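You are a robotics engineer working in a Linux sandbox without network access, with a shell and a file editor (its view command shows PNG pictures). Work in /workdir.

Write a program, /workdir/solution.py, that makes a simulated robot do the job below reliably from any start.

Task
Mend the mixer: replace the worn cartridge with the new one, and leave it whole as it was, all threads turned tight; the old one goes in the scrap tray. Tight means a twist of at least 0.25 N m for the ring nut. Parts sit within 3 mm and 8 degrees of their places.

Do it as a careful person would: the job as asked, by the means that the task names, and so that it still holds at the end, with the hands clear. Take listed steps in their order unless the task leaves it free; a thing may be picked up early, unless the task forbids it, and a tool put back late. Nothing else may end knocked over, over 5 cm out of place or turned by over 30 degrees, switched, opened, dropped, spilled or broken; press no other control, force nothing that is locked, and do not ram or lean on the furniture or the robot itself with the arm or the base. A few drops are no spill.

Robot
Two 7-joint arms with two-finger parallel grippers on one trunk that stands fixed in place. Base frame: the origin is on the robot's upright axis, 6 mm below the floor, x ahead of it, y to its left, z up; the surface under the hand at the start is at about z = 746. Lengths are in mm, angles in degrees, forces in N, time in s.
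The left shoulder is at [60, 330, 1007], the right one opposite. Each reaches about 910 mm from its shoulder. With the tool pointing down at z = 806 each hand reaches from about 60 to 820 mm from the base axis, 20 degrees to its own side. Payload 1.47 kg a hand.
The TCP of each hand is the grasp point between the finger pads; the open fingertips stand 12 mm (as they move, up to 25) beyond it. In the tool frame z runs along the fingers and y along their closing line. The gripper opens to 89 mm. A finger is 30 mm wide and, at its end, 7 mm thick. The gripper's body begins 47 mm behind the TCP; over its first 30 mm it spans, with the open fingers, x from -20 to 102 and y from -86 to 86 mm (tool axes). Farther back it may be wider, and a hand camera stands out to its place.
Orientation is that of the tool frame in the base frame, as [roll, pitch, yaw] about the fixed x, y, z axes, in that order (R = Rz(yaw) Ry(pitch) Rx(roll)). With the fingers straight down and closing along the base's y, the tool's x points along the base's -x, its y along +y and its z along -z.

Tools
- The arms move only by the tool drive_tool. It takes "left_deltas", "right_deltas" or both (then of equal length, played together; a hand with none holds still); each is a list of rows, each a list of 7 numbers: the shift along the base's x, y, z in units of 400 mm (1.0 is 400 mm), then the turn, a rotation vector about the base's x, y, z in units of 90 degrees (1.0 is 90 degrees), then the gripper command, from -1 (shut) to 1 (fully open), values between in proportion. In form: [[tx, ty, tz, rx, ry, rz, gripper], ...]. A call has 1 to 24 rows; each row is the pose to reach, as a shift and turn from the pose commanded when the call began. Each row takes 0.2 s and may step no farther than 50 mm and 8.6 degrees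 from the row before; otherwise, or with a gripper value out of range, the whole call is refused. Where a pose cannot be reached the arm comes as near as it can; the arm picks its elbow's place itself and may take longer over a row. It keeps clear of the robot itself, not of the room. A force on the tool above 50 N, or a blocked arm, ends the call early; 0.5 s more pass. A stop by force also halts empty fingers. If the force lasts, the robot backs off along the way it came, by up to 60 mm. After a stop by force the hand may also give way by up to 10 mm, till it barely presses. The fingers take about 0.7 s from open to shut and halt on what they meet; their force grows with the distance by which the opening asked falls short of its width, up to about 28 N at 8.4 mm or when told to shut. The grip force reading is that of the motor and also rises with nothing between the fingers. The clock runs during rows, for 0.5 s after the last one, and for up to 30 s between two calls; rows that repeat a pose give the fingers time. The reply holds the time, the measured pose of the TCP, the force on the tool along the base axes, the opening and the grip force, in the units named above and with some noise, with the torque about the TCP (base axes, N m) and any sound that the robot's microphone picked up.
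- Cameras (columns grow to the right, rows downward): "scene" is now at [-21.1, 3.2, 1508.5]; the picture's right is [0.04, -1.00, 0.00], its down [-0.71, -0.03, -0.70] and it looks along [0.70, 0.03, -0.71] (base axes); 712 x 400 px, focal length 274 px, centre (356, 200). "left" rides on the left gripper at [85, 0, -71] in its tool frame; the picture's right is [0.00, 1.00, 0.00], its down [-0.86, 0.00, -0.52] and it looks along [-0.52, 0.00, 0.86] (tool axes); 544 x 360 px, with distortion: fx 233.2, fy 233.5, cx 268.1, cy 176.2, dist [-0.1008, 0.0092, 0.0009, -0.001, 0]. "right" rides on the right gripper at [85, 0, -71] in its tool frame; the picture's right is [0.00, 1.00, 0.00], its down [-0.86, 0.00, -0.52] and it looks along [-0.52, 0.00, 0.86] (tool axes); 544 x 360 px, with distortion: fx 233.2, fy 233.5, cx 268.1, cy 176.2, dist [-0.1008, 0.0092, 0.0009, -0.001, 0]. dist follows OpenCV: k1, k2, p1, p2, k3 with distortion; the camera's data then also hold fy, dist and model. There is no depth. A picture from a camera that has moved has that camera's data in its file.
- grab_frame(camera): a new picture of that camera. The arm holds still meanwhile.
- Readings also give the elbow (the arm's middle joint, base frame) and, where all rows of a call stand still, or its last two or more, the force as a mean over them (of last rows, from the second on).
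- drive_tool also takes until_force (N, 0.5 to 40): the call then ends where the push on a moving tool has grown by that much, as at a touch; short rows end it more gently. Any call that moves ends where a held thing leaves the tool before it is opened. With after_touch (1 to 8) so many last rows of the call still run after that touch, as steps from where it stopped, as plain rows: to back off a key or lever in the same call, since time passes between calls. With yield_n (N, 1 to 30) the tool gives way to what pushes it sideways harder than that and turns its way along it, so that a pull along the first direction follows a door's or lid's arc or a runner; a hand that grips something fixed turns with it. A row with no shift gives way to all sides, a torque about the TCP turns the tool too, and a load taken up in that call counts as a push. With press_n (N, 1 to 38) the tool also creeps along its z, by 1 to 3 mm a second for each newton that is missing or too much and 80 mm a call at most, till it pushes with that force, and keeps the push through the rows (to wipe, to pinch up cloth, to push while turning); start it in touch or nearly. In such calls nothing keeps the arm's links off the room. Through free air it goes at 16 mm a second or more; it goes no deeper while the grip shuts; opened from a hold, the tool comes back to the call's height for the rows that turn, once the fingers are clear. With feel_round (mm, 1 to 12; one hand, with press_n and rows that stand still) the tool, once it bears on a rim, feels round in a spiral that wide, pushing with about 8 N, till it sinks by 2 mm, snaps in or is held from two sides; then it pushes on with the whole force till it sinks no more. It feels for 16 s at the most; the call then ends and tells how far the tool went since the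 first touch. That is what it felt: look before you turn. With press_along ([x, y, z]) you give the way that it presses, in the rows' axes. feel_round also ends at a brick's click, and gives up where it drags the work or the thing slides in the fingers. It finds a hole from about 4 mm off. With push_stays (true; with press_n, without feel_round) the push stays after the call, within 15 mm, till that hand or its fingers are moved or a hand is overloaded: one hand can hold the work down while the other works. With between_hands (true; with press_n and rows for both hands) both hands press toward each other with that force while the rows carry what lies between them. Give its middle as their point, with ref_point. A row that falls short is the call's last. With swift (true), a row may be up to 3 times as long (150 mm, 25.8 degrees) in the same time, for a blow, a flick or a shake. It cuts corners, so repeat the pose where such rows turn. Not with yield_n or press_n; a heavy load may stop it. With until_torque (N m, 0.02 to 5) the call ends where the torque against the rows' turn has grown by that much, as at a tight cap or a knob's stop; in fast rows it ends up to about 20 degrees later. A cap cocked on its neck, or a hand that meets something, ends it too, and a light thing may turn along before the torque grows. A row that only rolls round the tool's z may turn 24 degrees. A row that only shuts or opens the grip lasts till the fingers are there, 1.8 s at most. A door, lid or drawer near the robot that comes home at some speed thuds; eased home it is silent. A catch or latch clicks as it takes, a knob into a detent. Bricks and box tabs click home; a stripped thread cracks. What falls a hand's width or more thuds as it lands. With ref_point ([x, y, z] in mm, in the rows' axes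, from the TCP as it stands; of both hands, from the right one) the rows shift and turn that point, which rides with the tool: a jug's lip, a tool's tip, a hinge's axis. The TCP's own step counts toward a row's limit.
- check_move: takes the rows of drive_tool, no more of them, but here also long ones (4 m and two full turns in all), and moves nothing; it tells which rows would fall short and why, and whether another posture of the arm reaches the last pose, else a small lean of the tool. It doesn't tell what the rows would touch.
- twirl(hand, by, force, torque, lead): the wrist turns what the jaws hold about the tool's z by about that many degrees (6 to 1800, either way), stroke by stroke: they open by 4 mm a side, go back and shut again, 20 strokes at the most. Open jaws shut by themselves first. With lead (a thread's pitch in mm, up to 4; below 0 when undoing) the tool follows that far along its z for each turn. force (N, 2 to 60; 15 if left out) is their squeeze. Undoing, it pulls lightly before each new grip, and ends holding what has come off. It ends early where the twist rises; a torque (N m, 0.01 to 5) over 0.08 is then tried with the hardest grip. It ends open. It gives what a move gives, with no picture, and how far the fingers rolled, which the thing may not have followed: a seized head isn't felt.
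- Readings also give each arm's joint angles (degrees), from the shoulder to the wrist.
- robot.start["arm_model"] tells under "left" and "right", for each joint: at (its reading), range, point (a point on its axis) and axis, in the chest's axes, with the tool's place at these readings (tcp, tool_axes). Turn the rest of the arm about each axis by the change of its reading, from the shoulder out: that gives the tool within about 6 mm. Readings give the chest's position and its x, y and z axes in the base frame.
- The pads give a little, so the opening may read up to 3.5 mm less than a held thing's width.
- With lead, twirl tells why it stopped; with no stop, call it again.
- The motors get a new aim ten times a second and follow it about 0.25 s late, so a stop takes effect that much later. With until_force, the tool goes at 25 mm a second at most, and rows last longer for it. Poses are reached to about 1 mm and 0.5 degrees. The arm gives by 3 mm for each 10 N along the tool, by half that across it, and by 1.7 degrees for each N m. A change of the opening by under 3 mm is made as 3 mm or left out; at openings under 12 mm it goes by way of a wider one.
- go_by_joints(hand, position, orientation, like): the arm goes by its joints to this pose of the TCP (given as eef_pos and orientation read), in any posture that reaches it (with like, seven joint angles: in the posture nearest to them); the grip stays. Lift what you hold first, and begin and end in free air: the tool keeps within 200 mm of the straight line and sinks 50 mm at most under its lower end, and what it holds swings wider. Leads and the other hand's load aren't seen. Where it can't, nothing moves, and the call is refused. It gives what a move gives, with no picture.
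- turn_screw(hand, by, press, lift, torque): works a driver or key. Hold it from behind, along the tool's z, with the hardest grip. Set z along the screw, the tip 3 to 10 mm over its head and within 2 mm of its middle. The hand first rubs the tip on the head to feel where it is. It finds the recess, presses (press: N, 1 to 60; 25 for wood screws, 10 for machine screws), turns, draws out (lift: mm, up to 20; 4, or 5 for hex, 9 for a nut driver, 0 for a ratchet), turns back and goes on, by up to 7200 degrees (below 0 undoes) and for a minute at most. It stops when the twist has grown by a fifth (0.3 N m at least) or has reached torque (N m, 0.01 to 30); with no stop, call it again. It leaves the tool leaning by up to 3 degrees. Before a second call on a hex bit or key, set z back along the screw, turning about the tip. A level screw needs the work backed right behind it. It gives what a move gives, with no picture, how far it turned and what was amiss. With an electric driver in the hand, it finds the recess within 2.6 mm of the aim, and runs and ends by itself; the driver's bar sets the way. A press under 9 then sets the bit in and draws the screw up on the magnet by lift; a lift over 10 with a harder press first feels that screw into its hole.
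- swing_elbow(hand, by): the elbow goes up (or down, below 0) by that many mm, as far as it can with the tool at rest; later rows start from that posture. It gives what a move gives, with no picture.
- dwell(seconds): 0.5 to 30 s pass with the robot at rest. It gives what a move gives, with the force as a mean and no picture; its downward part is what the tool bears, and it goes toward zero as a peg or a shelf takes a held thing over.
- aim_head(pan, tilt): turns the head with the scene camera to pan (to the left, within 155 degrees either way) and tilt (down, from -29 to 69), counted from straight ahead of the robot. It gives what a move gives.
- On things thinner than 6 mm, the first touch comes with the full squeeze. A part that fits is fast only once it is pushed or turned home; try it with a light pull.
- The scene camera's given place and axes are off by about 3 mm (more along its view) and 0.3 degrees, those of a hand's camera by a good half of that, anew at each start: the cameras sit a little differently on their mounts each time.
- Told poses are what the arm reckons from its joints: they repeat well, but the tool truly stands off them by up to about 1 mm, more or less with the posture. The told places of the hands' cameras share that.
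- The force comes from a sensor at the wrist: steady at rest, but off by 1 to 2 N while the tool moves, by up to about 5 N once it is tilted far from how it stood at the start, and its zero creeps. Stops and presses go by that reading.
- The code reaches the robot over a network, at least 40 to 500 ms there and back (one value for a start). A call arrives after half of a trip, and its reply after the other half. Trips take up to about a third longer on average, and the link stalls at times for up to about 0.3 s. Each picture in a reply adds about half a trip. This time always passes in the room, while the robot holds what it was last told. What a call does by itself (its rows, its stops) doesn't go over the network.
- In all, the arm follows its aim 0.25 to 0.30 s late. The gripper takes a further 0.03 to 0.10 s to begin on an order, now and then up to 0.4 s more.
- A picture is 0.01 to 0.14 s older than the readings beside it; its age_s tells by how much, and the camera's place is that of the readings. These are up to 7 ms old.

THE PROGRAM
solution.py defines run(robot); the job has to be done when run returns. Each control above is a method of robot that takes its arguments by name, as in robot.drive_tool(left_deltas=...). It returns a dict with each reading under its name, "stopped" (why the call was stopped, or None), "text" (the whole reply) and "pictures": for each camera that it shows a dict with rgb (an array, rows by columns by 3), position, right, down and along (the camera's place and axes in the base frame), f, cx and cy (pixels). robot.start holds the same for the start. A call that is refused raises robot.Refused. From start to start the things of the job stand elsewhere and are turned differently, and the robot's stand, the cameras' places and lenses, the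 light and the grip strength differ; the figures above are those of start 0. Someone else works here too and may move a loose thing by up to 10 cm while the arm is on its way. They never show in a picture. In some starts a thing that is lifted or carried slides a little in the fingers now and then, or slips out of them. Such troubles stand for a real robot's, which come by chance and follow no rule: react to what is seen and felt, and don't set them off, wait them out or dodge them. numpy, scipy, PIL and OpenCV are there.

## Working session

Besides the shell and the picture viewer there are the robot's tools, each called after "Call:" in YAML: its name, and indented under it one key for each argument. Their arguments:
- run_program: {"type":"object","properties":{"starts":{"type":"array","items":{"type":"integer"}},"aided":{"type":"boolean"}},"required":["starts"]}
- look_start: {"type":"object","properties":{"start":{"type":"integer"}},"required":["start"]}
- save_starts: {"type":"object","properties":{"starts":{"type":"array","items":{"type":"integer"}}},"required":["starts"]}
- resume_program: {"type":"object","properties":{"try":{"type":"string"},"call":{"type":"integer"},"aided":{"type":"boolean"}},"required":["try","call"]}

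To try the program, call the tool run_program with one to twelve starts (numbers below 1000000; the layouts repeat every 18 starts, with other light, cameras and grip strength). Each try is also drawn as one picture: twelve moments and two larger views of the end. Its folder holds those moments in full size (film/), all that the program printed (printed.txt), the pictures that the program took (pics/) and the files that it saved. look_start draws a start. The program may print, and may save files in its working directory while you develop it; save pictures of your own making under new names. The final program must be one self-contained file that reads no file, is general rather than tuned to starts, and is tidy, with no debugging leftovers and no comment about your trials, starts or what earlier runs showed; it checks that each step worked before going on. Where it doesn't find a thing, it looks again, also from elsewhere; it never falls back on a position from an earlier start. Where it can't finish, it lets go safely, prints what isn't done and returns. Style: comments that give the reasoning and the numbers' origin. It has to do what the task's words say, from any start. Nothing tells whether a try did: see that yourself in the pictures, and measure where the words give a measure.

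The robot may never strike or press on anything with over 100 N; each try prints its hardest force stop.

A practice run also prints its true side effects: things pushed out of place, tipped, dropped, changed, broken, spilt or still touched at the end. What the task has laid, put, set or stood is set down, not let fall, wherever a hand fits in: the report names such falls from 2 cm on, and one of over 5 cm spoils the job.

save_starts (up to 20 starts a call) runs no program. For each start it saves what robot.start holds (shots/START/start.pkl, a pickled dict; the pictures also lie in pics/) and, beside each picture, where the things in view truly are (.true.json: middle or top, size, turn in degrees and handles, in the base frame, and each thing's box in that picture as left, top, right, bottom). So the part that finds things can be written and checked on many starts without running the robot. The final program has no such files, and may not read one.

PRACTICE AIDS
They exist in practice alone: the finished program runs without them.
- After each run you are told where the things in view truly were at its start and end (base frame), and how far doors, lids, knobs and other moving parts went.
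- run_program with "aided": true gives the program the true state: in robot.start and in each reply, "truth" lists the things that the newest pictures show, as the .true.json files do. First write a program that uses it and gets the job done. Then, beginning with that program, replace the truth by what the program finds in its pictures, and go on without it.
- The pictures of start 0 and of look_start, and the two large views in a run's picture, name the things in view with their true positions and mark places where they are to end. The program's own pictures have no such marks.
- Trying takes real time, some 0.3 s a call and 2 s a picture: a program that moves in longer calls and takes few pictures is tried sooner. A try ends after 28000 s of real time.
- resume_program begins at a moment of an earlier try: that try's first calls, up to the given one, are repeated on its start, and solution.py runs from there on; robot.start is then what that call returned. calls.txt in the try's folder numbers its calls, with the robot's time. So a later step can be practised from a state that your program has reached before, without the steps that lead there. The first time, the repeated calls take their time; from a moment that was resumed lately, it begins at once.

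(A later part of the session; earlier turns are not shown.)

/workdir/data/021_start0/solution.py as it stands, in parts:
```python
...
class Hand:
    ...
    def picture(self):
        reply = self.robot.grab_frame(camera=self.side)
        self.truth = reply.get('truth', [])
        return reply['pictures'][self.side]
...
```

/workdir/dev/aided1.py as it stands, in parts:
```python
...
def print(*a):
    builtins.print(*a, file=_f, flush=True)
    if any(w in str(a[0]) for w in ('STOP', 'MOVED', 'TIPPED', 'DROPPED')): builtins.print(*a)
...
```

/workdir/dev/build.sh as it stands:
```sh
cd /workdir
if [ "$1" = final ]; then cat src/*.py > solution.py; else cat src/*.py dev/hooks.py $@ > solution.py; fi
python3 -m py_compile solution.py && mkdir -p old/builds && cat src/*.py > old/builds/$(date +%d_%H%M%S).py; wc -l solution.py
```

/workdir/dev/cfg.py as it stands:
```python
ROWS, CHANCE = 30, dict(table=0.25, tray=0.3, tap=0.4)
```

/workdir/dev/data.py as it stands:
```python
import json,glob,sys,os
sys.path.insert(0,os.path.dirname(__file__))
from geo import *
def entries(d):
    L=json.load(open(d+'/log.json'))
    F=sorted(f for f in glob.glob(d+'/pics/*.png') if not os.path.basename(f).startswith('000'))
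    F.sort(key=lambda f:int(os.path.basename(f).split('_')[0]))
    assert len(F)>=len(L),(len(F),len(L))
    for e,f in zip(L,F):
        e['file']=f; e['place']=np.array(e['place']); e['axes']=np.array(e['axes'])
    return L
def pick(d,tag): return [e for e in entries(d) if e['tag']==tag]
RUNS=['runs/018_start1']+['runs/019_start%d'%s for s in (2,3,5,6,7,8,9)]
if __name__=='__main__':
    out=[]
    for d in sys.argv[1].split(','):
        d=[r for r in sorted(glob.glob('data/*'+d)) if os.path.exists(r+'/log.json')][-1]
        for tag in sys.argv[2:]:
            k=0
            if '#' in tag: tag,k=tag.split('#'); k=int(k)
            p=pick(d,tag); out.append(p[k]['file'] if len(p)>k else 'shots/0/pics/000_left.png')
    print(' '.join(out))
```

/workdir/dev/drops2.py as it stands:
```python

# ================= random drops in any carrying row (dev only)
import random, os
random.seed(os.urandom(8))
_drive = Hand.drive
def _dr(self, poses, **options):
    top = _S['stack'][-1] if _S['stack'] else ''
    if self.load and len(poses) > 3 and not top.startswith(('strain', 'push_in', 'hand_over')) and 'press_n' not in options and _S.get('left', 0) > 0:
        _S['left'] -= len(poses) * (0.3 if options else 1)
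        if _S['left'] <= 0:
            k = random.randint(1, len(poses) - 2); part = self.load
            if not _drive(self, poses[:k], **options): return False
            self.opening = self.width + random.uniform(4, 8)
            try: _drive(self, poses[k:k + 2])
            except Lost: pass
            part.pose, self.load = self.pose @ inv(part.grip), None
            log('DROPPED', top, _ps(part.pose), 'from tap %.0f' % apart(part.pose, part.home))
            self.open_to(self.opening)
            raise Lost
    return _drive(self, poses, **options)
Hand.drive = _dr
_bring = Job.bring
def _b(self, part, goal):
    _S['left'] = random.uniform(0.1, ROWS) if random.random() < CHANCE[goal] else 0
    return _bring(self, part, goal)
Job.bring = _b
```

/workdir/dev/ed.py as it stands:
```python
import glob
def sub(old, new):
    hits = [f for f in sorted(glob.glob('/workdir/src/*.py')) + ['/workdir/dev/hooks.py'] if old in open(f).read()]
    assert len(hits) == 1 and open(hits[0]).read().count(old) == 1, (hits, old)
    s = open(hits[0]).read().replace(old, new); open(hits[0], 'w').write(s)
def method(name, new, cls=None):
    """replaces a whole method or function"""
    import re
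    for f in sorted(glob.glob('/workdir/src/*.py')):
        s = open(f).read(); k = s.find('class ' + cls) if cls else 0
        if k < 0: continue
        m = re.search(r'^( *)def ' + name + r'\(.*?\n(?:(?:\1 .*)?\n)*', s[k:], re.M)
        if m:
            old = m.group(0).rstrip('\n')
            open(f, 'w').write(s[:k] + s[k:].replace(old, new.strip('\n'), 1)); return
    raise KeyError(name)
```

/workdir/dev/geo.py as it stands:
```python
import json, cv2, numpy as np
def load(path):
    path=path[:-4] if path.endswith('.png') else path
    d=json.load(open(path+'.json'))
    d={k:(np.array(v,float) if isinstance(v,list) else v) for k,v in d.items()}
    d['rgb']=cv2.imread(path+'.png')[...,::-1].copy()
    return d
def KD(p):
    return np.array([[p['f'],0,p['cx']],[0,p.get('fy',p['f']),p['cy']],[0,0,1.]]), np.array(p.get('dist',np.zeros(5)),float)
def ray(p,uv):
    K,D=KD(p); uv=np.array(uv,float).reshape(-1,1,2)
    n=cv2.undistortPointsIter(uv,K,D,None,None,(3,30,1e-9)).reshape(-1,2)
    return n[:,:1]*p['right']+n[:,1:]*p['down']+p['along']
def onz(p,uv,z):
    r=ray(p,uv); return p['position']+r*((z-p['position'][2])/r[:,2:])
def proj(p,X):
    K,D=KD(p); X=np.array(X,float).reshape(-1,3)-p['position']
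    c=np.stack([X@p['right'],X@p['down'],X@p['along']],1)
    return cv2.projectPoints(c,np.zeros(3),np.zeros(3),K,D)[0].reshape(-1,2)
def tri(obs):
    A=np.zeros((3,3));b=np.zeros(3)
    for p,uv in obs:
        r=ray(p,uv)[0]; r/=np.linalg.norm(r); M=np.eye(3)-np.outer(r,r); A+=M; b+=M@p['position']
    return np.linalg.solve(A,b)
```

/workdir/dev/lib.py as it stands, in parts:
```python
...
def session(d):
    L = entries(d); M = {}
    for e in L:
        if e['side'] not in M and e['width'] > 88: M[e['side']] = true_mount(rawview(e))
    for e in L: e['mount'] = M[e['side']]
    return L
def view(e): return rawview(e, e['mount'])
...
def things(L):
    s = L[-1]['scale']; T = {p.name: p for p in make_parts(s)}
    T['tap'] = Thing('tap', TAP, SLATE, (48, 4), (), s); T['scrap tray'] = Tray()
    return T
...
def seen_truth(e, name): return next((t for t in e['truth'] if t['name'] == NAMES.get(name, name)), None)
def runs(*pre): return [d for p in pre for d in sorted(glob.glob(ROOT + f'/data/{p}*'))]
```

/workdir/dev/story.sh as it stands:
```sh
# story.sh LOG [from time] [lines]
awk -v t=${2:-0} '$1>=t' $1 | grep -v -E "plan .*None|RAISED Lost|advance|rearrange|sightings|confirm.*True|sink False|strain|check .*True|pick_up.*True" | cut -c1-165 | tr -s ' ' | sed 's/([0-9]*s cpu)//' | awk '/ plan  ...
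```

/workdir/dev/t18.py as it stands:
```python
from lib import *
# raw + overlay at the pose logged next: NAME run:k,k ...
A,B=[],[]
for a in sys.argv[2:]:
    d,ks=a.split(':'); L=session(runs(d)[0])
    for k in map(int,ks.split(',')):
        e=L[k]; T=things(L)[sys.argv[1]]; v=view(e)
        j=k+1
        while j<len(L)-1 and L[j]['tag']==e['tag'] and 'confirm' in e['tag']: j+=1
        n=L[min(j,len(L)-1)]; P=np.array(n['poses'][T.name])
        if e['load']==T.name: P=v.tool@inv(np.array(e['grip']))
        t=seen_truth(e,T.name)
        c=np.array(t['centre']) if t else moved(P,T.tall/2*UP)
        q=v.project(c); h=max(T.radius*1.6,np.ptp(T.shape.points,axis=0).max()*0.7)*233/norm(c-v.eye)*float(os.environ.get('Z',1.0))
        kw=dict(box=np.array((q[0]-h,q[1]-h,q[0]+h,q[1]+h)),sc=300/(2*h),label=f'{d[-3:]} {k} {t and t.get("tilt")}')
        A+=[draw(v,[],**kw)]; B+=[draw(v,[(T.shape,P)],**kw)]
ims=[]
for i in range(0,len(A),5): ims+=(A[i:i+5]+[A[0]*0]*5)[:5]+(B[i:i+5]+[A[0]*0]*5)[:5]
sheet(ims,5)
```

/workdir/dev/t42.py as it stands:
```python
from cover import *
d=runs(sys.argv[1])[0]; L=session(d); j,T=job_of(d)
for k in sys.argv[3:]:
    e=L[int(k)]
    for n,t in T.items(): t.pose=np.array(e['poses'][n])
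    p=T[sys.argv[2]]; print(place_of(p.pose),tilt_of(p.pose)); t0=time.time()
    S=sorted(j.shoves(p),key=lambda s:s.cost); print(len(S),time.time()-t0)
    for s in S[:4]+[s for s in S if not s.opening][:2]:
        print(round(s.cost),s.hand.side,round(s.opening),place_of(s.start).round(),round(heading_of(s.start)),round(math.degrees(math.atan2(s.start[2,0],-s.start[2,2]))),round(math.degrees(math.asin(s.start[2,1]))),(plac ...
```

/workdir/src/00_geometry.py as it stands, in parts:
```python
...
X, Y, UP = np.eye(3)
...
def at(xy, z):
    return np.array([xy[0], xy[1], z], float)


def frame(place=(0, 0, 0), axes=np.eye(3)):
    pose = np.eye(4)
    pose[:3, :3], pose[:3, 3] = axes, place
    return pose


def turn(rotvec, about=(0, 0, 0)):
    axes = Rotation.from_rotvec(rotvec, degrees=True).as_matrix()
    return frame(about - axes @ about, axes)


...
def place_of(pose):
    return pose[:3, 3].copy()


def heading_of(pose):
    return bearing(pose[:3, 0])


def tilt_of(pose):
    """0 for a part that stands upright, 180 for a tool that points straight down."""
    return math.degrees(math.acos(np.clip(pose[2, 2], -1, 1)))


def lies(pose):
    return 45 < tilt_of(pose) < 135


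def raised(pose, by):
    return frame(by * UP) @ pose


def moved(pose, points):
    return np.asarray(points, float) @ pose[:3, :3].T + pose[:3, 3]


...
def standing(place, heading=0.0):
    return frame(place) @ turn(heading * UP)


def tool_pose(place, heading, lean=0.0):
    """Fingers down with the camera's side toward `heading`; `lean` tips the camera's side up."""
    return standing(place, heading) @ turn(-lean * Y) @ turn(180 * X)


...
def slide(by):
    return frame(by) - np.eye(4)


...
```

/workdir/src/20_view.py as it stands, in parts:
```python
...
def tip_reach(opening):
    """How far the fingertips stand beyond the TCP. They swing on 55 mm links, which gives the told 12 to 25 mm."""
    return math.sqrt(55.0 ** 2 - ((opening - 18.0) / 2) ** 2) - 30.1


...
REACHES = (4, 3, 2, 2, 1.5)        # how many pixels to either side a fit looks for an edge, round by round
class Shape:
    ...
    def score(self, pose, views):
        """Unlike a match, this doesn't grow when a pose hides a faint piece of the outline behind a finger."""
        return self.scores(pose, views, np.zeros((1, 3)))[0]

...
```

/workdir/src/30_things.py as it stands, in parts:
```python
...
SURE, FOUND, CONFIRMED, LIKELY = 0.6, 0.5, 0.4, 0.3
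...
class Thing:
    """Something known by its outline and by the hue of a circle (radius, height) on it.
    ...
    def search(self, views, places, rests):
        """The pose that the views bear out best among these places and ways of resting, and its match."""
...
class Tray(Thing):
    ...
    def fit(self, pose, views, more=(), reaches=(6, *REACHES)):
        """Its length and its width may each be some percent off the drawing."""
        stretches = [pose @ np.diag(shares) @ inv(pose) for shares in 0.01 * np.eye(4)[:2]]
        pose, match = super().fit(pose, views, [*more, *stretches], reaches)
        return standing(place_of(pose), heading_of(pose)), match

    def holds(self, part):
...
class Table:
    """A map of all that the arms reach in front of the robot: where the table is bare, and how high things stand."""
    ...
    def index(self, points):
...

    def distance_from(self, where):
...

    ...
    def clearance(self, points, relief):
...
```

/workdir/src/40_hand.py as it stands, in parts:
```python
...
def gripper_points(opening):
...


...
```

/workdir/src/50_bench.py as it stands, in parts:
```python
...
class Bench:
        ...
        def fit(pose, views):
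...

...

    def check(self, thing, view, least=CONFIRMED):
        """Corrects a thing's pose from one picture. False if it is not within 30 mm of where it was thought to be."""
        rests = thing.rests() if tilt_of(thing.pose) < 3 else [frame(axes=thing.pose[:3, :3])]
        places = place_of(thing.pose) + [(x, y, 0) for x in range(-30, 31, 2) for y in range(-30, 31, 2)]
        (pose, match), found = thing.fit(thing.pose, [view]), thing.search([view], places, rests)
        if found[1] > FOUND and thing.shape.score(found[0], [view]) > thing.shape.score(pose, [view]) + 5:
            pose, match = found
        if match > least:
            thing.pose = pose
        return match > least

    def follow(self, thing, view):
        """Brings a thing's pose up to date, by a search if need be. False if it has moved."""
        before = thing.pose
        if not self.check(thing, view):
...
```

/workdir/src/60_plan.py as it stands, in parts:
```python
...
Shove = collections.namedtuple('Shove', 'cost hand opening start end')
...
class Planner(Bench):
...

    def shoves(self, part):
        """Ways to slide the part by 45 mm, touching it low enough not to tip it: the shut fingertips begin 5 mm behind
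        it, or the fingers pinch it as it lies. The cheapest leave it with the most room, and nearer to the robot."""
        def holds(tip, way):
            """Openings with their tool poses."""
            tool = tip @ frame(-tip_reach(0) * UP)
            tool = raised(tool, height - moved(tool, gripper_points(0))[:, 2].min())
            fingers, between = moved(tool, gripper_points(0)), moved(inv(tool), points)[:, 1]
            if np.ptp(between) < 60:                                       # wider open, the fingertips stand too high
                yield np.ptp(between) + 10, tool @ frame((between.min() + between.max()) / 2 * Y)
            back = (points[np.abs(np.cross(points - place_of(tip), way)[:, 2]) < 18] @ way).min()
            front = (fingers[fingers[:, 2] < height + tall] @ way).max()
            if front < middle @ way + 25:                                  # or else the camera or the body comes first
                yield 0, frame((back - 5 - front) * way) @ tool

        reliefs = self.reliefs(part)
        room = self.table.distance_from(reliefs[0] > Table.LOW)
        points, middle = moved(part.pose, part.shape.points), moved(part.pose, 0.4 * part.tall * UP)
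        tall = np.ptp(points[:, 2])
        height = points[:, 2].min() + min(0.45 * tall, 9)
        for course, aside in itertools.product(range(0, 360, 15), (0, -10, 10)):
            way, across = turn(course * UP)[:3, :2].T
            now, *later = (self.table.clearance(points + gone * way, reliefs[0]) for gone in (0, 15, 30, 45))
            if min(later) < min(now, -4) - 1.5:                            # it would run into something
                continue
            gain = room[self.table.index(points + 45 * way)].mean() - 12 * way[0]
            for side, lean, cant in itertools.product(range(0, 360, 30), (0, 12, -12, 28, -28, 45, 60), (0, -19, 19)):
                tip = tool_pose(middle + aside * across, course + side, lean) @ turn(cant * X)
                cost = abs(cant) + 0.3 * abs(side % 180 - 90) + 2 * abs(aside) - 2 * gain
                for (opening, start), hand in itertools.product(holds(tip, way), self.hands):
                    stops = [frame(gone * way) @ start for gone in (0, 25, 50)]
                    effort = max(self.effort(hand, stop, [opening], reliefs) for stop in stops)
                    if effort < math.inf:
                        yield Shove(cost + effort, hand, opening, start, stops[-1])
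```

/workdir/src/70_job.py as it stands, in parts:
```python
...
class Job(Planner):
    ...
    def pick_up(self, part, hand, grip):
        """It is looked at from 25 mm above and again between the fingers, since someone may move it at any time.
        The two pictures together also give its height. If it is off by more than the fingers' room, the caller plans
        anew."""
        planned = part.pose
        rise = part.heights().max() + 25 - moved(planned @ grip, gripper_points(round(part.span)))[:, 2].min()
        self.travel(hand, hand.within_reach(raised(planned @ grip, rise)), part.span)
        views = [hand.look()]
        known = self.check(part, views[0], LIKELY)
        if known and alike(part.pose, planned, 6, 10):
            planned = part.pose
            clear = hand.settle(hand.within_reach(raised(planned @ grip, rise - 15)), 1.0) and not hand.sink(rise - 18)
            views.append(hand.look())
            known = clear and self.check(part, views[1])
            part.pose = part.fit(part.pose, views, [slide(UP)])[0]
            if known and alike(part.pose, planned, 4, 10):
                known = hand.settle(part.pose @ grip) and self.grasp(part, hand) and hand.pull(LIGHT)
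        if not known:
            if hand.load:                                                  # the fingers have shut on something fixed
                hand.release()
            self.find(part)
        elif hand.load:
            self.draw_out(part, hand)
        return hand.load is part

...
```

```bash
cd /workdir; grep -v "plan " runs/072_start377/log.txt | grep -E "stop ring" | cut -c1-170 | head -40; sed -n '311,322p' runs/072_start377/calls.txt; awk '$1>=311 && $1<=322' runs/072_start377/log.joints; grep measure_tap runs/072_start377/log.txt runs/072_start373/log.txt | cut -c1-170
```

```text
 193 c 73 p12     grasp stop ring True dw 1.0 F 27.5 
 198 c 77 p12    take_off stop ring True 
 200 c 79 p12     DROPPED set_down stop ring [642.4 155.2 915. ] h-178.3 t0.1 from tap 58
 201 c 80 p12    set_down stop ring RAISED Lost()
 201 c 80 p12   advance stop ring RAISED Lost()
 208 c 85 p14    sightings stop ring 0.80:600,149,749:t0 
 222 c 90 p16     sightings stop ring 0.85:600,149,749:t0 
 222 c 90 p16    confirm stop ring True 
 222 c 90 p16   find stop ring None m0.85 [600.7 149.5 749.6] h-178.3 t0.0 ERR [1.7 0.5 0.7] yaw 122.7 truetilt 180 
 222 c 90 p16  bring stop ring None 
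 454 c154 p23    check stop ring True m0.86 [600.7 148.9 749.6] h-178.3 t0.0 ERR [ 1.7 -0.1  0.7] yaw 122.7 truetilt 180 
 785 c312 p50      make_room stop ring False 
 843 c325 p52        sightings stop ring 0.85:571,153,749:t0 
 857 c330 p54         sightings stop ring 0.89:570,153,749:t0 
 857 c330 p54        confirm stop ring True 
 857 c330 p54       find stop ring None m0.89 [571.  153.6 749.6] h-178.3 t0.0 ERR [1.  0.6 0.7] yaw 127.7 truetilt 180 
 857 c330 p54      shove_out stop ring True (25s cpu)
 857 c330 p54     rearrange stop ring None (34s cpu)
 862 c333 p55       check stop ring True m0.90 [571.  153.7 749.6] h-178.3 t0.0 ERR [1.  0.7 0.7] yaw 127.7 truetilt 180 
 865 c336 p56       check stop ring True m0.84 [571.1 153.6 749.6] h-178.3 t0.0 ERR [1.1 0.6 0.7] yaw 127.7 truetilt 180 
 868 c339 p56       grasp stop ring True dw 1.0 F 27.5 
 871 c342 p56      pick_up stop ring True 
 878 c345 p57       regard stop ring m0.86 d[ 0.3 -0.   0. ] rot[ 0. -0.  0.] ERR [ 0.8 -0.2  1.3] yaw 127.7 truetilt 180 
 884 c350 p58       check stop ring True m0.86 [499.2 -93.8 749.6] h-178.3 t0.0  
 884 c350 p58      set_down stop ring True 
 884 c350 p58     rearrange stop ring None 
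 892 c354 p59     check stop ring True m0.85 [498.6 -94.3 749.6] h-178.3 t0.0  
 896 c356 p60    inspect stop ring None (35s cpu)
 902 c359 p61      check stop ring True m0.87 [498.4 -95.5 758.4] h0.0 t180.0  
 905 c362 p62      check stop ring True m0.76 [497.9 -96.  758.4] h0.0 t180.0  
 911 c368 p62      grasp stop ring True dw 0.8 F 28.1 
 914 c371 p62     pick_up stop ring True 
 920 c374 p63      regard stop ring m0.80 d[-0.6 -0.   0. ] rot[-0.  0. -0.] ERR [0.5 1.7 0.3] yaw -90.0 truetilt 90 
 940 c382 p64      grasp stop ring True dw 0.2 F 27.5 
 951 c387 p64     hand_over stop ring None 
 951 c387 p64    rearrange stop ring None 
 951 c387 p64   advance stop ring False (36s cpu)
 964 c391 p65      regard stop ring m0.76 d[-2.4 -0.1  1.5] rot[ 0.  -3.7 -0. ] ERR [ 3.   0.5 -3.6] yaw -127.5 truetilt 0 
 964 c391 p65     set_down stop ring False 
 964 c391 p65    rearrange stop ring None 
311 785.4 s drive_tool
312 785.5 s grab_frame
313 821.0 s drive_tool
314 822.0 s drive_tool
315 825.9 s drive_tool
316 827.5 s drive_tool
317 830.3 s drive_tool
318 831.5 s drive_tool
319 832.4 s drive_tool
320 833.6 s drive_tool
321 838.9 s drive_tool
322 840.2 s drive_tool
311 left 687.0 119.0 863.0 1 | 17.0 45.0 3.0 69.0 -2.0 67.0 -3.0 | -0.0 67.0 -4.0 50.0
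313 left 600.0 163.0 840.0 12 | 23.0 25.0 -10.0 106.0 22.0 48.0 89.0 | -16.0 47.0 93.0 167.0
314 left 600.0 163.0 840.0 12 | 23.0 25.0 -10.0 106.0 22.0 48.0 89.0 | -16.0 47.0 93.0 167.0
315 left 600.0 163.0 780.0 12 | 22.0 32.0 -8.0 108.0 25.0 41.0 86.0 | -18.0 39.0 90.0 172.0
316 left 601.0 163.0 782.0 12 | 22.0 31.0 -9.0 107.0 25.0 41.0 86.0 | -18.0 40.0 90.0 171.0
317 left 577.0 176.0 781.0 12 | 22.0 28.0 -9.0 114.0 25.0 39.0 84.0 | -19.0 37.0 88.0 197.0
318 left 577.0 176.0 782.0 12 | 22.0 28.0 -9.0 114.0 25.0 39.0 84.0 | -19.0 37.0 88.0 197.0
319 left 581.0 174.0 782.0 12 | 22.0 28.0 -9.0 113.0 25.0 39.0 84.0 | -19.0 38.0 89.0 193.0
320 left 581.0 174.0 842.0 12 | 23.0 22.0 -10.0 112.0 21.0 46.0 88.0 | -16.0 45.0 92.0 187.0
321 left 528.0 100.0 939.0 31 | 24.0 -3.0 2.0 139.0 0.0 14.0 -0.0 | -0.0 14.0 -0.0 302.0
322 left 528.0 100.0 939.0 31 | 24.0 -3.0 2.0 139.0 0.0 14.0 -0.0 | -0.0 14.0 -0.0 302.0
runs/072_start377/log.txt:  88 c 24 p 8   measure_tap 1.0682654547253725 [687.8 119.  749.6] h-178.3 t0.0 true [686.0, 119.0, 852.0] (55s cpu)
runs/072_start373/log.txt:  88 c 24 p 8   measure_tap 1.0309919092946276 [705.9 196.7 742.2] h-176.6 t0.0 true [706.0, 196.0, 841.0] (50s cpu)
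```

```bash
cd /workdir/dev; cat > e3.py <<'EOF'
from ed import *
sub('''        """Its length and its width may each be some percent off the drawing."""
        stretches = [pose @ np.diag(shares) @ inv(pose) for shares in 0.01 * np.eye(4)[:2]]
        pose, match = super().fit(pose, views, [*more, *stretches], reaches)
        return standing(place_of(pose), heading_of(pose)), match
''', '''        """Its length and its width may each be some percent off the drawing. It stays flat on the table."""
        stretches = [pose @ np.diag(shares) @ inv(pose) for shares in 0.01 * np.eye(4)[:2]]
        seen, match = super().fit(pose, views, [*more, *stretches], reaches)
        return standing(at(place_of(seen), pose[2, 3]), heading_of(seen)), match
''')
method('shoves', '''
    def shoves(self, part):
        """Ways to slide the part by 45 mm, touching it low enough not to tip it: the shut fingertips begin 5 mm behind
        it, or the fingers pinch its middle as it lies. The cheapest leave it with the most room, and nearer by."""
        def starts(tip, way, aside):
            """Openings with their tool poses."""
            tool = tip @ frame(-tip_reach(0) * UP)
            tool = raised(tool, height - moved(tool, gripper_points(0))[:, 2].min())
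            fingers, between = moved(tool, gripper_points(0)), moved(inv(tool), points)[:, 1]
            if not aside and np.ptp(between) < 60:                         # wider open, the fingertips stand too high
                yield np.ptp(between) + 10, tool @ frame((between.min() + between.max()) / 2 * Y)
            back = (points[np.abs(np.cross(points - place_of(tip), way)[:, 2]) < 18] @ way).min()
            front = (fingers[fingers[:, 2] < height + tall] @ way).max()
            if front < middle @ way + 25:                                  # or else the camera or the body comes first
                yield 0, frame((back - 5 - front) * way) @ tool

        reliefs = self.reliefs(part)
        room = self.table.distance_from(reliefs[0] > Table.LOW)
        points, middle = moved(part.pose, part.shape.points), moved(part.pose, 0.4 * part.tall * UP)
        tall = np.ptp(points[:, 2])
        height = points[:, 2].min() + min(0.45 * tall, 9)
        for course, aside in itertools.product(range(0, 360, 15), (0, -10, 10)):
            way, across = turn(course * UP)[:3, :2].T
            now, *later = (self.table.clearance(points + gone * way, reliefs[0]) for gone in (0, 15, 30, 45))
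            if min(later) < min(now, -4) - 1.5:                            # it would run into something
                continue
            gain = room[self.table.index(points + 45 * way)].mean() - 12 * way[0]
            for side, lean, cant in itertools.product(range(0, 360, 30), (0, 12, -12, 28, -28, 45, 60), (0, -19, 19)):
                tip = tool_pose(middle + aside * across, course + side, lean) @ turn(cant * X)
                cost = abs(cant) + 0.3 * abs(side % 180 - 90) + 2 * abs(aside) - 2 * gain
                for (opening, start), hand in itertools.product(starts(tip, way, aside), self.hands):
                    stops = [frame(gone * way) @ start for gone in (0, 25, 50)]
                    effort = max(self.effort(hand, stop, [opening], reliefs) for stop in stops)
                    if effort < math.inf:
                        yield Shove(cost + effort, hand, opening, start, stops[-1])
''')
EOF
python3 e3.py; python3 t42.py 070_start370 lever 57 | head -4; cd ..; grep -h "scrap tray" data/0[4-7]*/log.txt | grep -o "ERR \[[^]]*\]" | tr -d '[]' | awk '{print int($4+100.5)-100}' | sort -n | uniq -c | tr '\n' ';'; echo; for s in 371 372 374 378 380 382; do echo == $s; grep -E "False|RAISED [^L]|blocked" runs/072_start$s/log.txt | grep -v -E "sink False|advance|strain|make_room|plan " | cut -c1-130 | tr -s ' ' | head -14; done
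```

```text
[779.52 269.52 760.88] 89.99999999999999
194 4.460864067077637
-137 left 48 [766. 281. 776.] -150 -12 0 [-43.  25.   0.]
-122 left 46 [765. 280. 777.] 45 13 19 [-48.  13.   0.]
     26 9;     15 10;     33 11;     79 12;     62 13;     55 14;     33 15;      6 16;      3 18;
== 371
1161 c453 p70 check lever False m0.48 [724.9 449.6 754.6] h3.6 t180.0 ERR [-1.2 1.5 -4.2] yaw -177.4 truetilt 177 
1214 c463 p74 pick_up lever False (47s cpu)
== 372
 701 c281 p39 pick_up new cartridge False (7s cpu)
 939 c376 p52 check stop ring False m0.80 [550.8 -33.5 743.2] h179.6 t0.0 ERR [-12.2 -85.5 0.3] yaw 1.6 truetilt 0 
 962 c386 p56 confirm stop ring False 
 986 c395 p60 pick_up stop ring False 
1097 c461 p73 slide_on dome False 
== 374
 480 c153 p20 pick_up worn cartridge False 
 489 c155 p21 pick_up worn cartridge False 
== 378
== 380
 474 c151 p23 pick_up worn cartridge False 
 582 c200 p32 pick_up new cartridge False 
 644 c238 p37 check ring nut False m0.72 [437.1 11.9 736.9] h177.5 t0.0 ERR [-21.9 -52.1 0.9] yaw 177.5 truetilt 0 
 678 c250 p42 pick_up ring nut False (5s cpu)
== 382
 723 c282 p40 check lever False m0.60 [770.3 286.6 751.8] h71.6 t90.0 ERR [ 0.3 0.5 -4.1] yaw 89.6 truetilt 90 
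 772 c292 p44 pick_up lever False (53s cpu)
 788 c298 p46 check lever False m0.50 [771. 283.2 754.1] h74.1 t90.0 ERR [-0. -1.9 -1.8] yaw 92.1 truetilt 90 
 844 c309 p50 pick_up lever False (46s cpu)
 862 c315 p52 check lever False m0.42 [769.5 283.6 754. ] h73.8 t90.0 ERR [-1.4 -1.6 -1.9] yaw 91.8 truetilt 90 
 912 c325 p56 pick_up lever False (47s cpu)
 928 c331 p58 check lever False m0.46 [771.5 283.8 753.8] h73.4 t90.0 ERR [ 0.7 -1.7 -2.1] yaw 91.4 truetilt 90 
 982 c342 p62 pick_up lever False (57s cpu)
 999 c348 p64 check lever False m0.40 [769.6 285. 753.4] h73.6 t90.0 ERR [-1.2 -0.3 -2.5] yaw 91.6 truetilt 90 
1048 c358 p68 pick_up lever False (45s cpu)
1064 c364 p70 check lever False m0.47 [771.3 283.5 753.6] h73.3 t90.0 ERR [ 0.6 -2. -2.3] yaw 91.3 truetilt 90 
1118 c375 p74 pick_up lever False (43s cpu)
```

```bash
cd /workdir; sh dev/story.sh runs/072_start382/log.txt 640 14; grep -E "check lever" runs/072_start382/log.txt | cut -c1-140 | tr -s ' ' | sed -n '2,7p;14,18p'; cd dev; python3 t18.py lever 072_start382:39,40,46,58,76
```

```text
 647 c226 p32 grasp stop ring True dw 1.4 F 28.0 
 656 c231 p33 regard stop ring m0.84 d[-0.4 -0.1 -0. ] rot[ 0. -0. -0.] ERR [-0.3 -0.8 -0.5] yaw 0.7 truetilt 0 
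 664 c237 p33 sink True gap 0.4 
 664 c237 p33 slide_on stop ring True 
 666 c240 p34 rise -0.50 score 35 next 13
 666 c240 p34 seated stop ring True 
 666 c240 p34 fasten stop ring True 
 666 c240 p34 bring stop ring None 
 666 c240 p34 plan dome left cost 11 side 170 lean 5 -> [716.7 88.2 814.5] h177.7 t0.0 
 678 c249 p36 grasp dome True dw 0.9 F 27.7 
 686 c254 p37 regard dome m0.73 d[ 0.4 -0.1 -1. ] rot[ 0. -1.3 -0. ] ERR [ 0. -0.3 0. ] yaw -0.3 truetilt 0 
 696 c260 p37 sink True gap 2.4 
 696 c260 p37 slide_on dome True 
 703 c267 p37 sink True 
 723 c282 p40 check lever False m0.60 [770.3 286.6 751.8] h71.6 t90.0 ERR [ 0.3 0.5 -4.1] yaw 89.6 truetilt 90 
 784 c295 p45 check lever True m0.50 [771. 283.2 754.1] h74.1 t90.0 ERR [-0. -1.9 -1.8] yaw 92.1 truetilt 90 
 788 c298 p46 check lever False m0.50 [771. 283.2 754.1] h74.1 t90.0 ERR [-0. -1.9 -1.8] yaw 92.1 truetilt 90 
 857 c312 p51 check lever True m0.42 [769.5 283.6 754. ] h73.8 t90.0 ERR [-1.4 -1.6 -1.9] yaw 91.8 truetilt 90 
 862 c315 p52 check lever False m0.42 [769.5 283.6 754. ] h73.8 t90.0 ERR [-1.4 -1.6 -1.9] yaw 91.8 truetilt 90 
 923 c328 p57 check lever True m0.46 [771.5 283.8 753.8] h73.4 t90.0 ERR [ 0.7 -1.7 -2.1] yaw 91.4 truetilt 90 
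1136 c381 p76 check lever True m0.55 [769.1 283.6 754. ] h74.6 t90.0 ERR [-2.2 -1.3 -1.9] yaw 92.6 truetilt 90 
1159 c398 p78 check lever True m0.59 [576.9 -9.8 755.7] h-167.1 t90.0 ERR [ 0.8 1.5 -0.2] yaw 89.9 truetilt 90 
1167 c401 p79 check lever True m0.40 [577.4 -11.6 755.7] h-165.7 t90.0 ERR [ 1.2 -0.9 -0.2] yaw 91.3 truetilt 90 
1171 c404 p80 check lever True m0.47 [577.4 -10.8 755.7] h-165.1 t90.0 ERR [ 1.1 -0.5 -0.2] yaw 91.9 truetilt 90 
1231 c435 p84 check lever True m0.77 [582.7 -2.9 735.7] h147.1 t0.0 ERR [ 2.2 0.3 -0.4] yaw -0.9 truetilt 0 
```

View /workdir/pics/m.png

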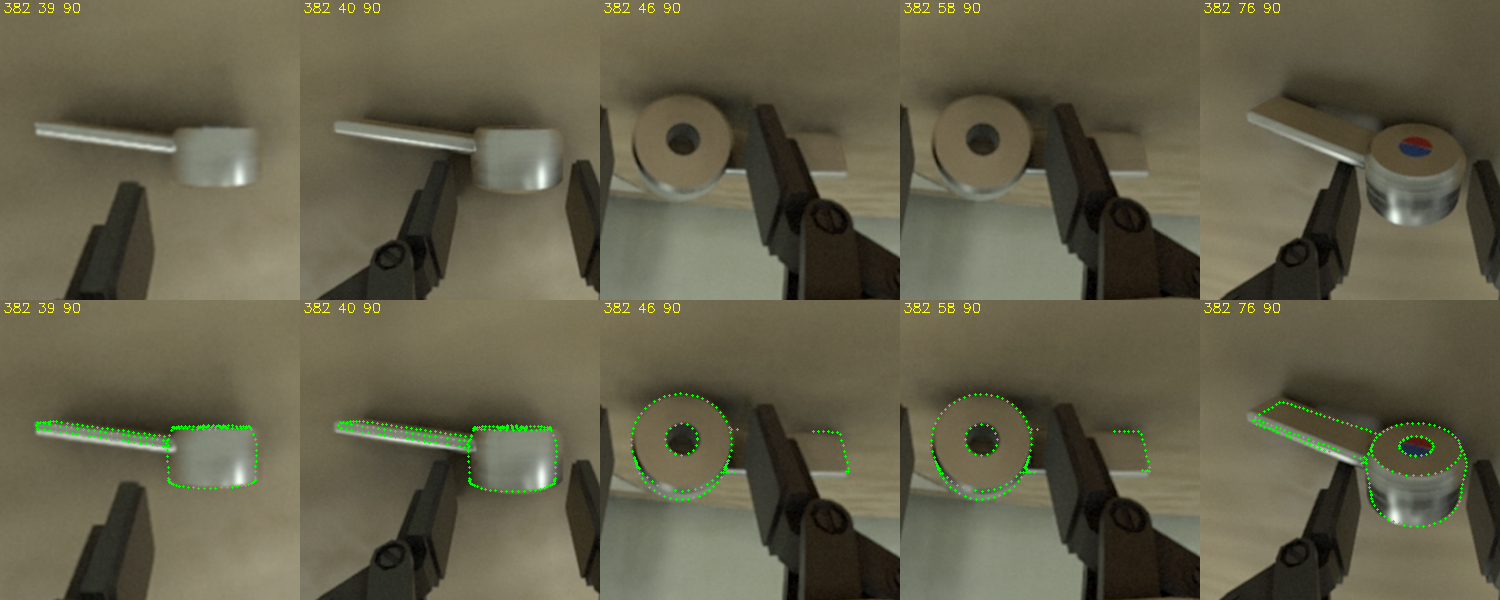

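```bash
cd /workdir/dev; cat > t43.py <<'EOF'
from lib import *
# edge match and hue-weighted match of the expected pose in pick_up pictures, with whether the part is truly there
R=[]
for d in runs('064','068','070','072'):
    try: L=session(d)
    except Exception as ex: continue
    T=things(L)
    for k,e in enumerate(L):
        last=e['tag'].split('/')[-1]
        if not last.startswith('pick_up'): continue
        p=T[last[8:]]; P=np.array(e['poses'][p.name]); t=seen_truth(e,p.name); v=view(e)
        pts=p.shape.points; c=moved(P,(pts.min(0)+pts.max(0))/2)
        off=norm((c-t['centre'])[:2]) if t else -1
        Q,m=Thing.fit(p,P,[v]); raw=p.shape.fit(Q,[v],[slide(X),slide(Y)],REACHES[-1:])[1]
        # the same on bare table beside it
        fake=[p.shape.fit(frame(s)@P,[v],[slide(5*X),slide(5*Y)])[1] for s in (at(v.tool[:3,0]*62,0),)]
        R.append((d[-3:],k,p.name,lies(P),round(off),round(m,2),round(raw,2),round(max(fake),2)))
pickle.dump(R,open('/tmp/t43.pkl','wb'))
print(len(R))
for r in R:
    if r[5]<0.45 or r[4]>8: print(*r,end=' | ')
print(); print(np.percentile([r[7] for r in R],[50,90,99,100]))
EOF
python3 t43.py
```

```text
608
341 32 worn cartridge False -1 0.43 0.41 0.08 | 341 33 worn cartridge False -1 0.44 0.41 0.06 | 348 30 new cartridge True 1 0.4 0.67 0.15 | 349 27 new cartridge False 9 0.15 0.17 0.14 | 350 47 lever False 60 0.01 0.02 0.07 | 351 35 ring nut False 56 0.01 0.02 0.06 | 354 59 lever False 52 0.06 0.06 0.02 | 354 188 lever True 2 0.39 0.38 0.04 | 354 199 lever True 1 0.42 0.42 0.0 | 356 27 ring nut False 92 0.01 0.03 0.02 | 366 30 new cartridge True 3 0.43 0.65 0.07 | 371 70 lever False 2 0.39 0.39 0.01 | 372 52 stop ring False 86 0.01 0.03 0.01 | 377 36 ring nut False 69 0.01 0.04 0.1 | 380 37 ring nut False 57 0.01 0.03 0.0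 | 382 40 lever True 1 0.42 0.43 0.0 | 382 46 lever True 2 0.21 0.53 0.08 | 382 51 lever True 2 0.42 0.42 0.0 | 382 52 lever True 3 0.38 0.35 0.01 | 382 58 lever True 1 0.21 0.51 0.07 | 382 63 lever True 2 0.4 0.41 0.01 | 382 64 lever True 2 0.42 0.42 0.0 | 382 70 lever True 2 0.23 0.56 0.07 | 382 79 lever True 1 0.41 0.42 0.0 | 382 80 lever True 2 0.43 0.44 0.02 | 
[0.03 0.09 0.16 0.26]
```

```bash
cd /workdir/dev; cat > e4.py <<'EOF'
from ed import *
method('check', '''
    def check(self, thing, view, least=CONFIRMED):
        """Corrects a thing's pose from one picture. False if it is not within 30 mm of where it was thought to be.
        Right there its outline is proof enough, whatever hue it mirrors."""
        rests = thing.rests() if tilt_of(thing.pose) < 3 else [frame(axes=thing.pose[:3, :3])]
        places = place_of(thing.pose) + [(x, y, 0) for x in range(-30, 31, 2) for y in range(-30, 31, 2)]
        pose, found = thing.fit(thing.pose, [view])[0], thing.search([view], places, rests)
        match = thing.shape.fit(pose, [view], [slide(X), slide(Y)], REACHES[-1:])[1]
        if found[1] > FOUND and thing.shape.score(found[0], [view]) > thing.shape.score(pose, [view]) + 5:
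            pose, match = found
        if match > least:
            thing.pose = pose
        return match > least
''')
sub("known = clear and self.check(part, views[1])", "known = clear and self.check(part, views[1], LIKELY)")
EOF
python3 e4.py; cd ..; grep -B8 -A3 "slide_on dome False" runs/072_start372/log.txt | cut -c1-170 | tr -s ' '; grep -B6 -A3 "slide_on lever False" runs/070_start369/log.txt | cut -c1-170 | tr -s ' '; grep -E "new cartridge" runs/070_start363/log.txt | grep -v "plan.*None" | cut -c1-150 | tr -s ' ' | head -24
```

```text
1074 c447 p70 plan dome left cost 1 side 160 lean 0 -> [678.2 74.1 825.9] h179.6 t0.0 
1079 c450 p71 check dome True m0.72 [544.4 192. 743.2] h179.6 t0.0 ERR [-0.6 0. 0.2] yaw -0.4 truetilt 0 
1084 c452 p71 sink False 
1084 c453 p72 check dome True m0.79 [544.4 192.1 743.2] h179.6 t0.0 ERR [-0.6 0.1 0.2] yaw -0.4 truetilt 0 
1088 c456 p72 grasp dome True dw 0.1 F 28.0 
1092 c459 p72 strain +1 True n3 gone 5.8 peak 0.3 side 0.1 gap 5.3 
1092 c459 p72 pick_up dome True 
1097 c461 p73 regard dome m0.75 d[ 0. 0.1 -5.8] rot[ 0. -1. 0.] ERR [-0.1 0.7 0.2] yaw -2.6 truetilt 0 
1097 c461 p73 slide_on dome False 
1097 c461 p73 plan dome None 
1097 c461 p73 plan dome left cost 11 side 130 lean 0 -> [547. -48. 743.2] h179.6 t0.0 
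1097 c461 p73 plan dome left cost 13 side 100 lean 0 -> [547. -48. 743.2] h179.6 t0.0 
 682 c301 p41 sink False 
 682 c302 p42 check lever True m0.79 [678.8 320.3 737.6] h178.2 t0.0 ERR [ 0.2 1.2 -0.7] yaw -0.8 truetilt 0 
 687 c306 p42 grasp lever True dw -0.2 F 27.7 
 690 c309 p42 strain +1 True n3 gone 4.7 peak 1.1 side 0.2 gap 4.1 
 690 c309 p42 pick_up lever True 
 695 c311 p43 regard lever m0.83 d[1. 0. 0.6] rot[-0.3 5.5 -0.3] ERR [ 0.7 -0.3 -0.8] yaw 1.1 truetilt 5 
 695 c311 p43 slide_on lever False 
 695 c311 p43 plan lever left cost 18 side 180 lean -5 -> [562. 33. 737.6] h177.8 t0.0 
 702 c313 p44 regard lever m0.84 d[ 0. -0. -0.] rot[ 0.1 -0. 0.6] ERR [ 0.3 -0.1 -0.3] yaw 1.1 truetilt 1 
 708 c315 p44 sink True gap 0.2 
 91 c 25 p 8 sightings new cartridge 0.56:644,-207,737:t0 (68s cpu)
 428 c176 p22 plan new cartridge right cost 43 side -30 lean 0 -> [505. -66. 731.8] h-178.1 t0.0 
 433 c178 p23 check new cartridge True m0.63 [ 645.1 -208.9 737.3] h-19.7 t0.0 ERR [ 4.5 -2.4 5.3] yaw -177.7 truetilt 0 
 438 c181 p24 check new cartridge True m0.45 [ 645.5 -209.4 737.3] h-15.8 t0.0 ERR [ 4.9 -2.7 5.3] yaw -173.8 truetilt 0 
 441 c183 p24 grasp new cartridge True dw -0.5 F 27.5 
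 444 c186 p24 pick_up new cartridge True 
 453 c189 p25 regard new cartridge m0.75 d[-0.5 -0.2 0. ] rot[-0. 0. 1.1] ERR [-2.7 -0.3 -0.9] yaw -172.2 truetilt 0 
 461 c194 p26 check new cartridge True m0.77 [504.1 -65.6 731.8] h-7.6 t0.0 ERR [-0.5 -0.8 -0.2] yaw -1.6 truetilt 0 
 461 c194 p26 set_down new cartridge True 
 461 c194 p26 rearrange new cartridge None 
 461 c194 p26 advance new cartridge False 
 461 c194 p26 plan new cartridge left cost 18 side 0 lean 0 -> [710. 127.3 793. ] h-178.1 t0.0 
 474 c198 p27 check new cartridge True m0.82 [504.7 -66.4 731.8] h-6.4 t0.0 ERR [ 0.1 -1.5 -0.2] yaw -0.4 truetilt 0 
 478 c201 p28 check new cartridge True m0.75 [504.3 -66.1 731.8] h-6.0 t0.0 ERR [-0.3 -1.3 -0.2] yaw -0.0 truetilt 0 
 483 c205 p28 grasp new cartridge True dw 0.0 F 27.7 
 486 c208 p28 pick_up new cartridge True 
 494 c211 p29 regard new cartridge m0.74 d[-0.1 0.1 0. ] rot[0. 0. 0.3] ERR [ 0.1 -0.4 -0.4] yaw -0.5 truetilt 0 
 515 c229 p29 push_in new cartridge True 
 515 c229 p29 slide_on new cartridge True 
 517 c232 p30 seated new cartridge True 
 517 c232 p30 fasten new cartridge True 
 517 c232 p30 advance new cartridge True 
 517 c232 p30 bring new cartridge None (5s cpu)
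```

```bash
cd /workdir; for f in data/0{40,43,60,61,64,68,70,72}*/log.txt; do grep -m2 "check new cartridge" $f | tail -1 | sed "s|^|$(echo $f | cut -c15-17) |" ; done | tr -d '[]' | awk '{for(i=1;i<=NF;i++) if($i=="ERR") {z=$(i+3); y=$(i+5); n++; if (z>2.5||z<-2.5||y>15||y<-15) print $1,$(i-6),$(i+1),$(i+2),z,y,$(i+7)}} END{print n}'
```

```text
228 m0.66 0.7 1.2 3.8 2.6 0
317 m0.77 0.7 -1.3 2.7 1.0 0
331 m0.66 -1.3 1. 2.8 0.1 0
363 m0.45 4.9 -2.7 5.3 -173.8 0
81
```

```bash
cd /workdir; echo "ROWS, CHANCE = 30, dict(table=0.3, tray=0.4, tap=0.45)" > dev/cfg.py; sh dev/build.sh dev/drops2.py dev/cfg.py; awk 'length>120' src/*.py
```

```text
1871 solution.py
```

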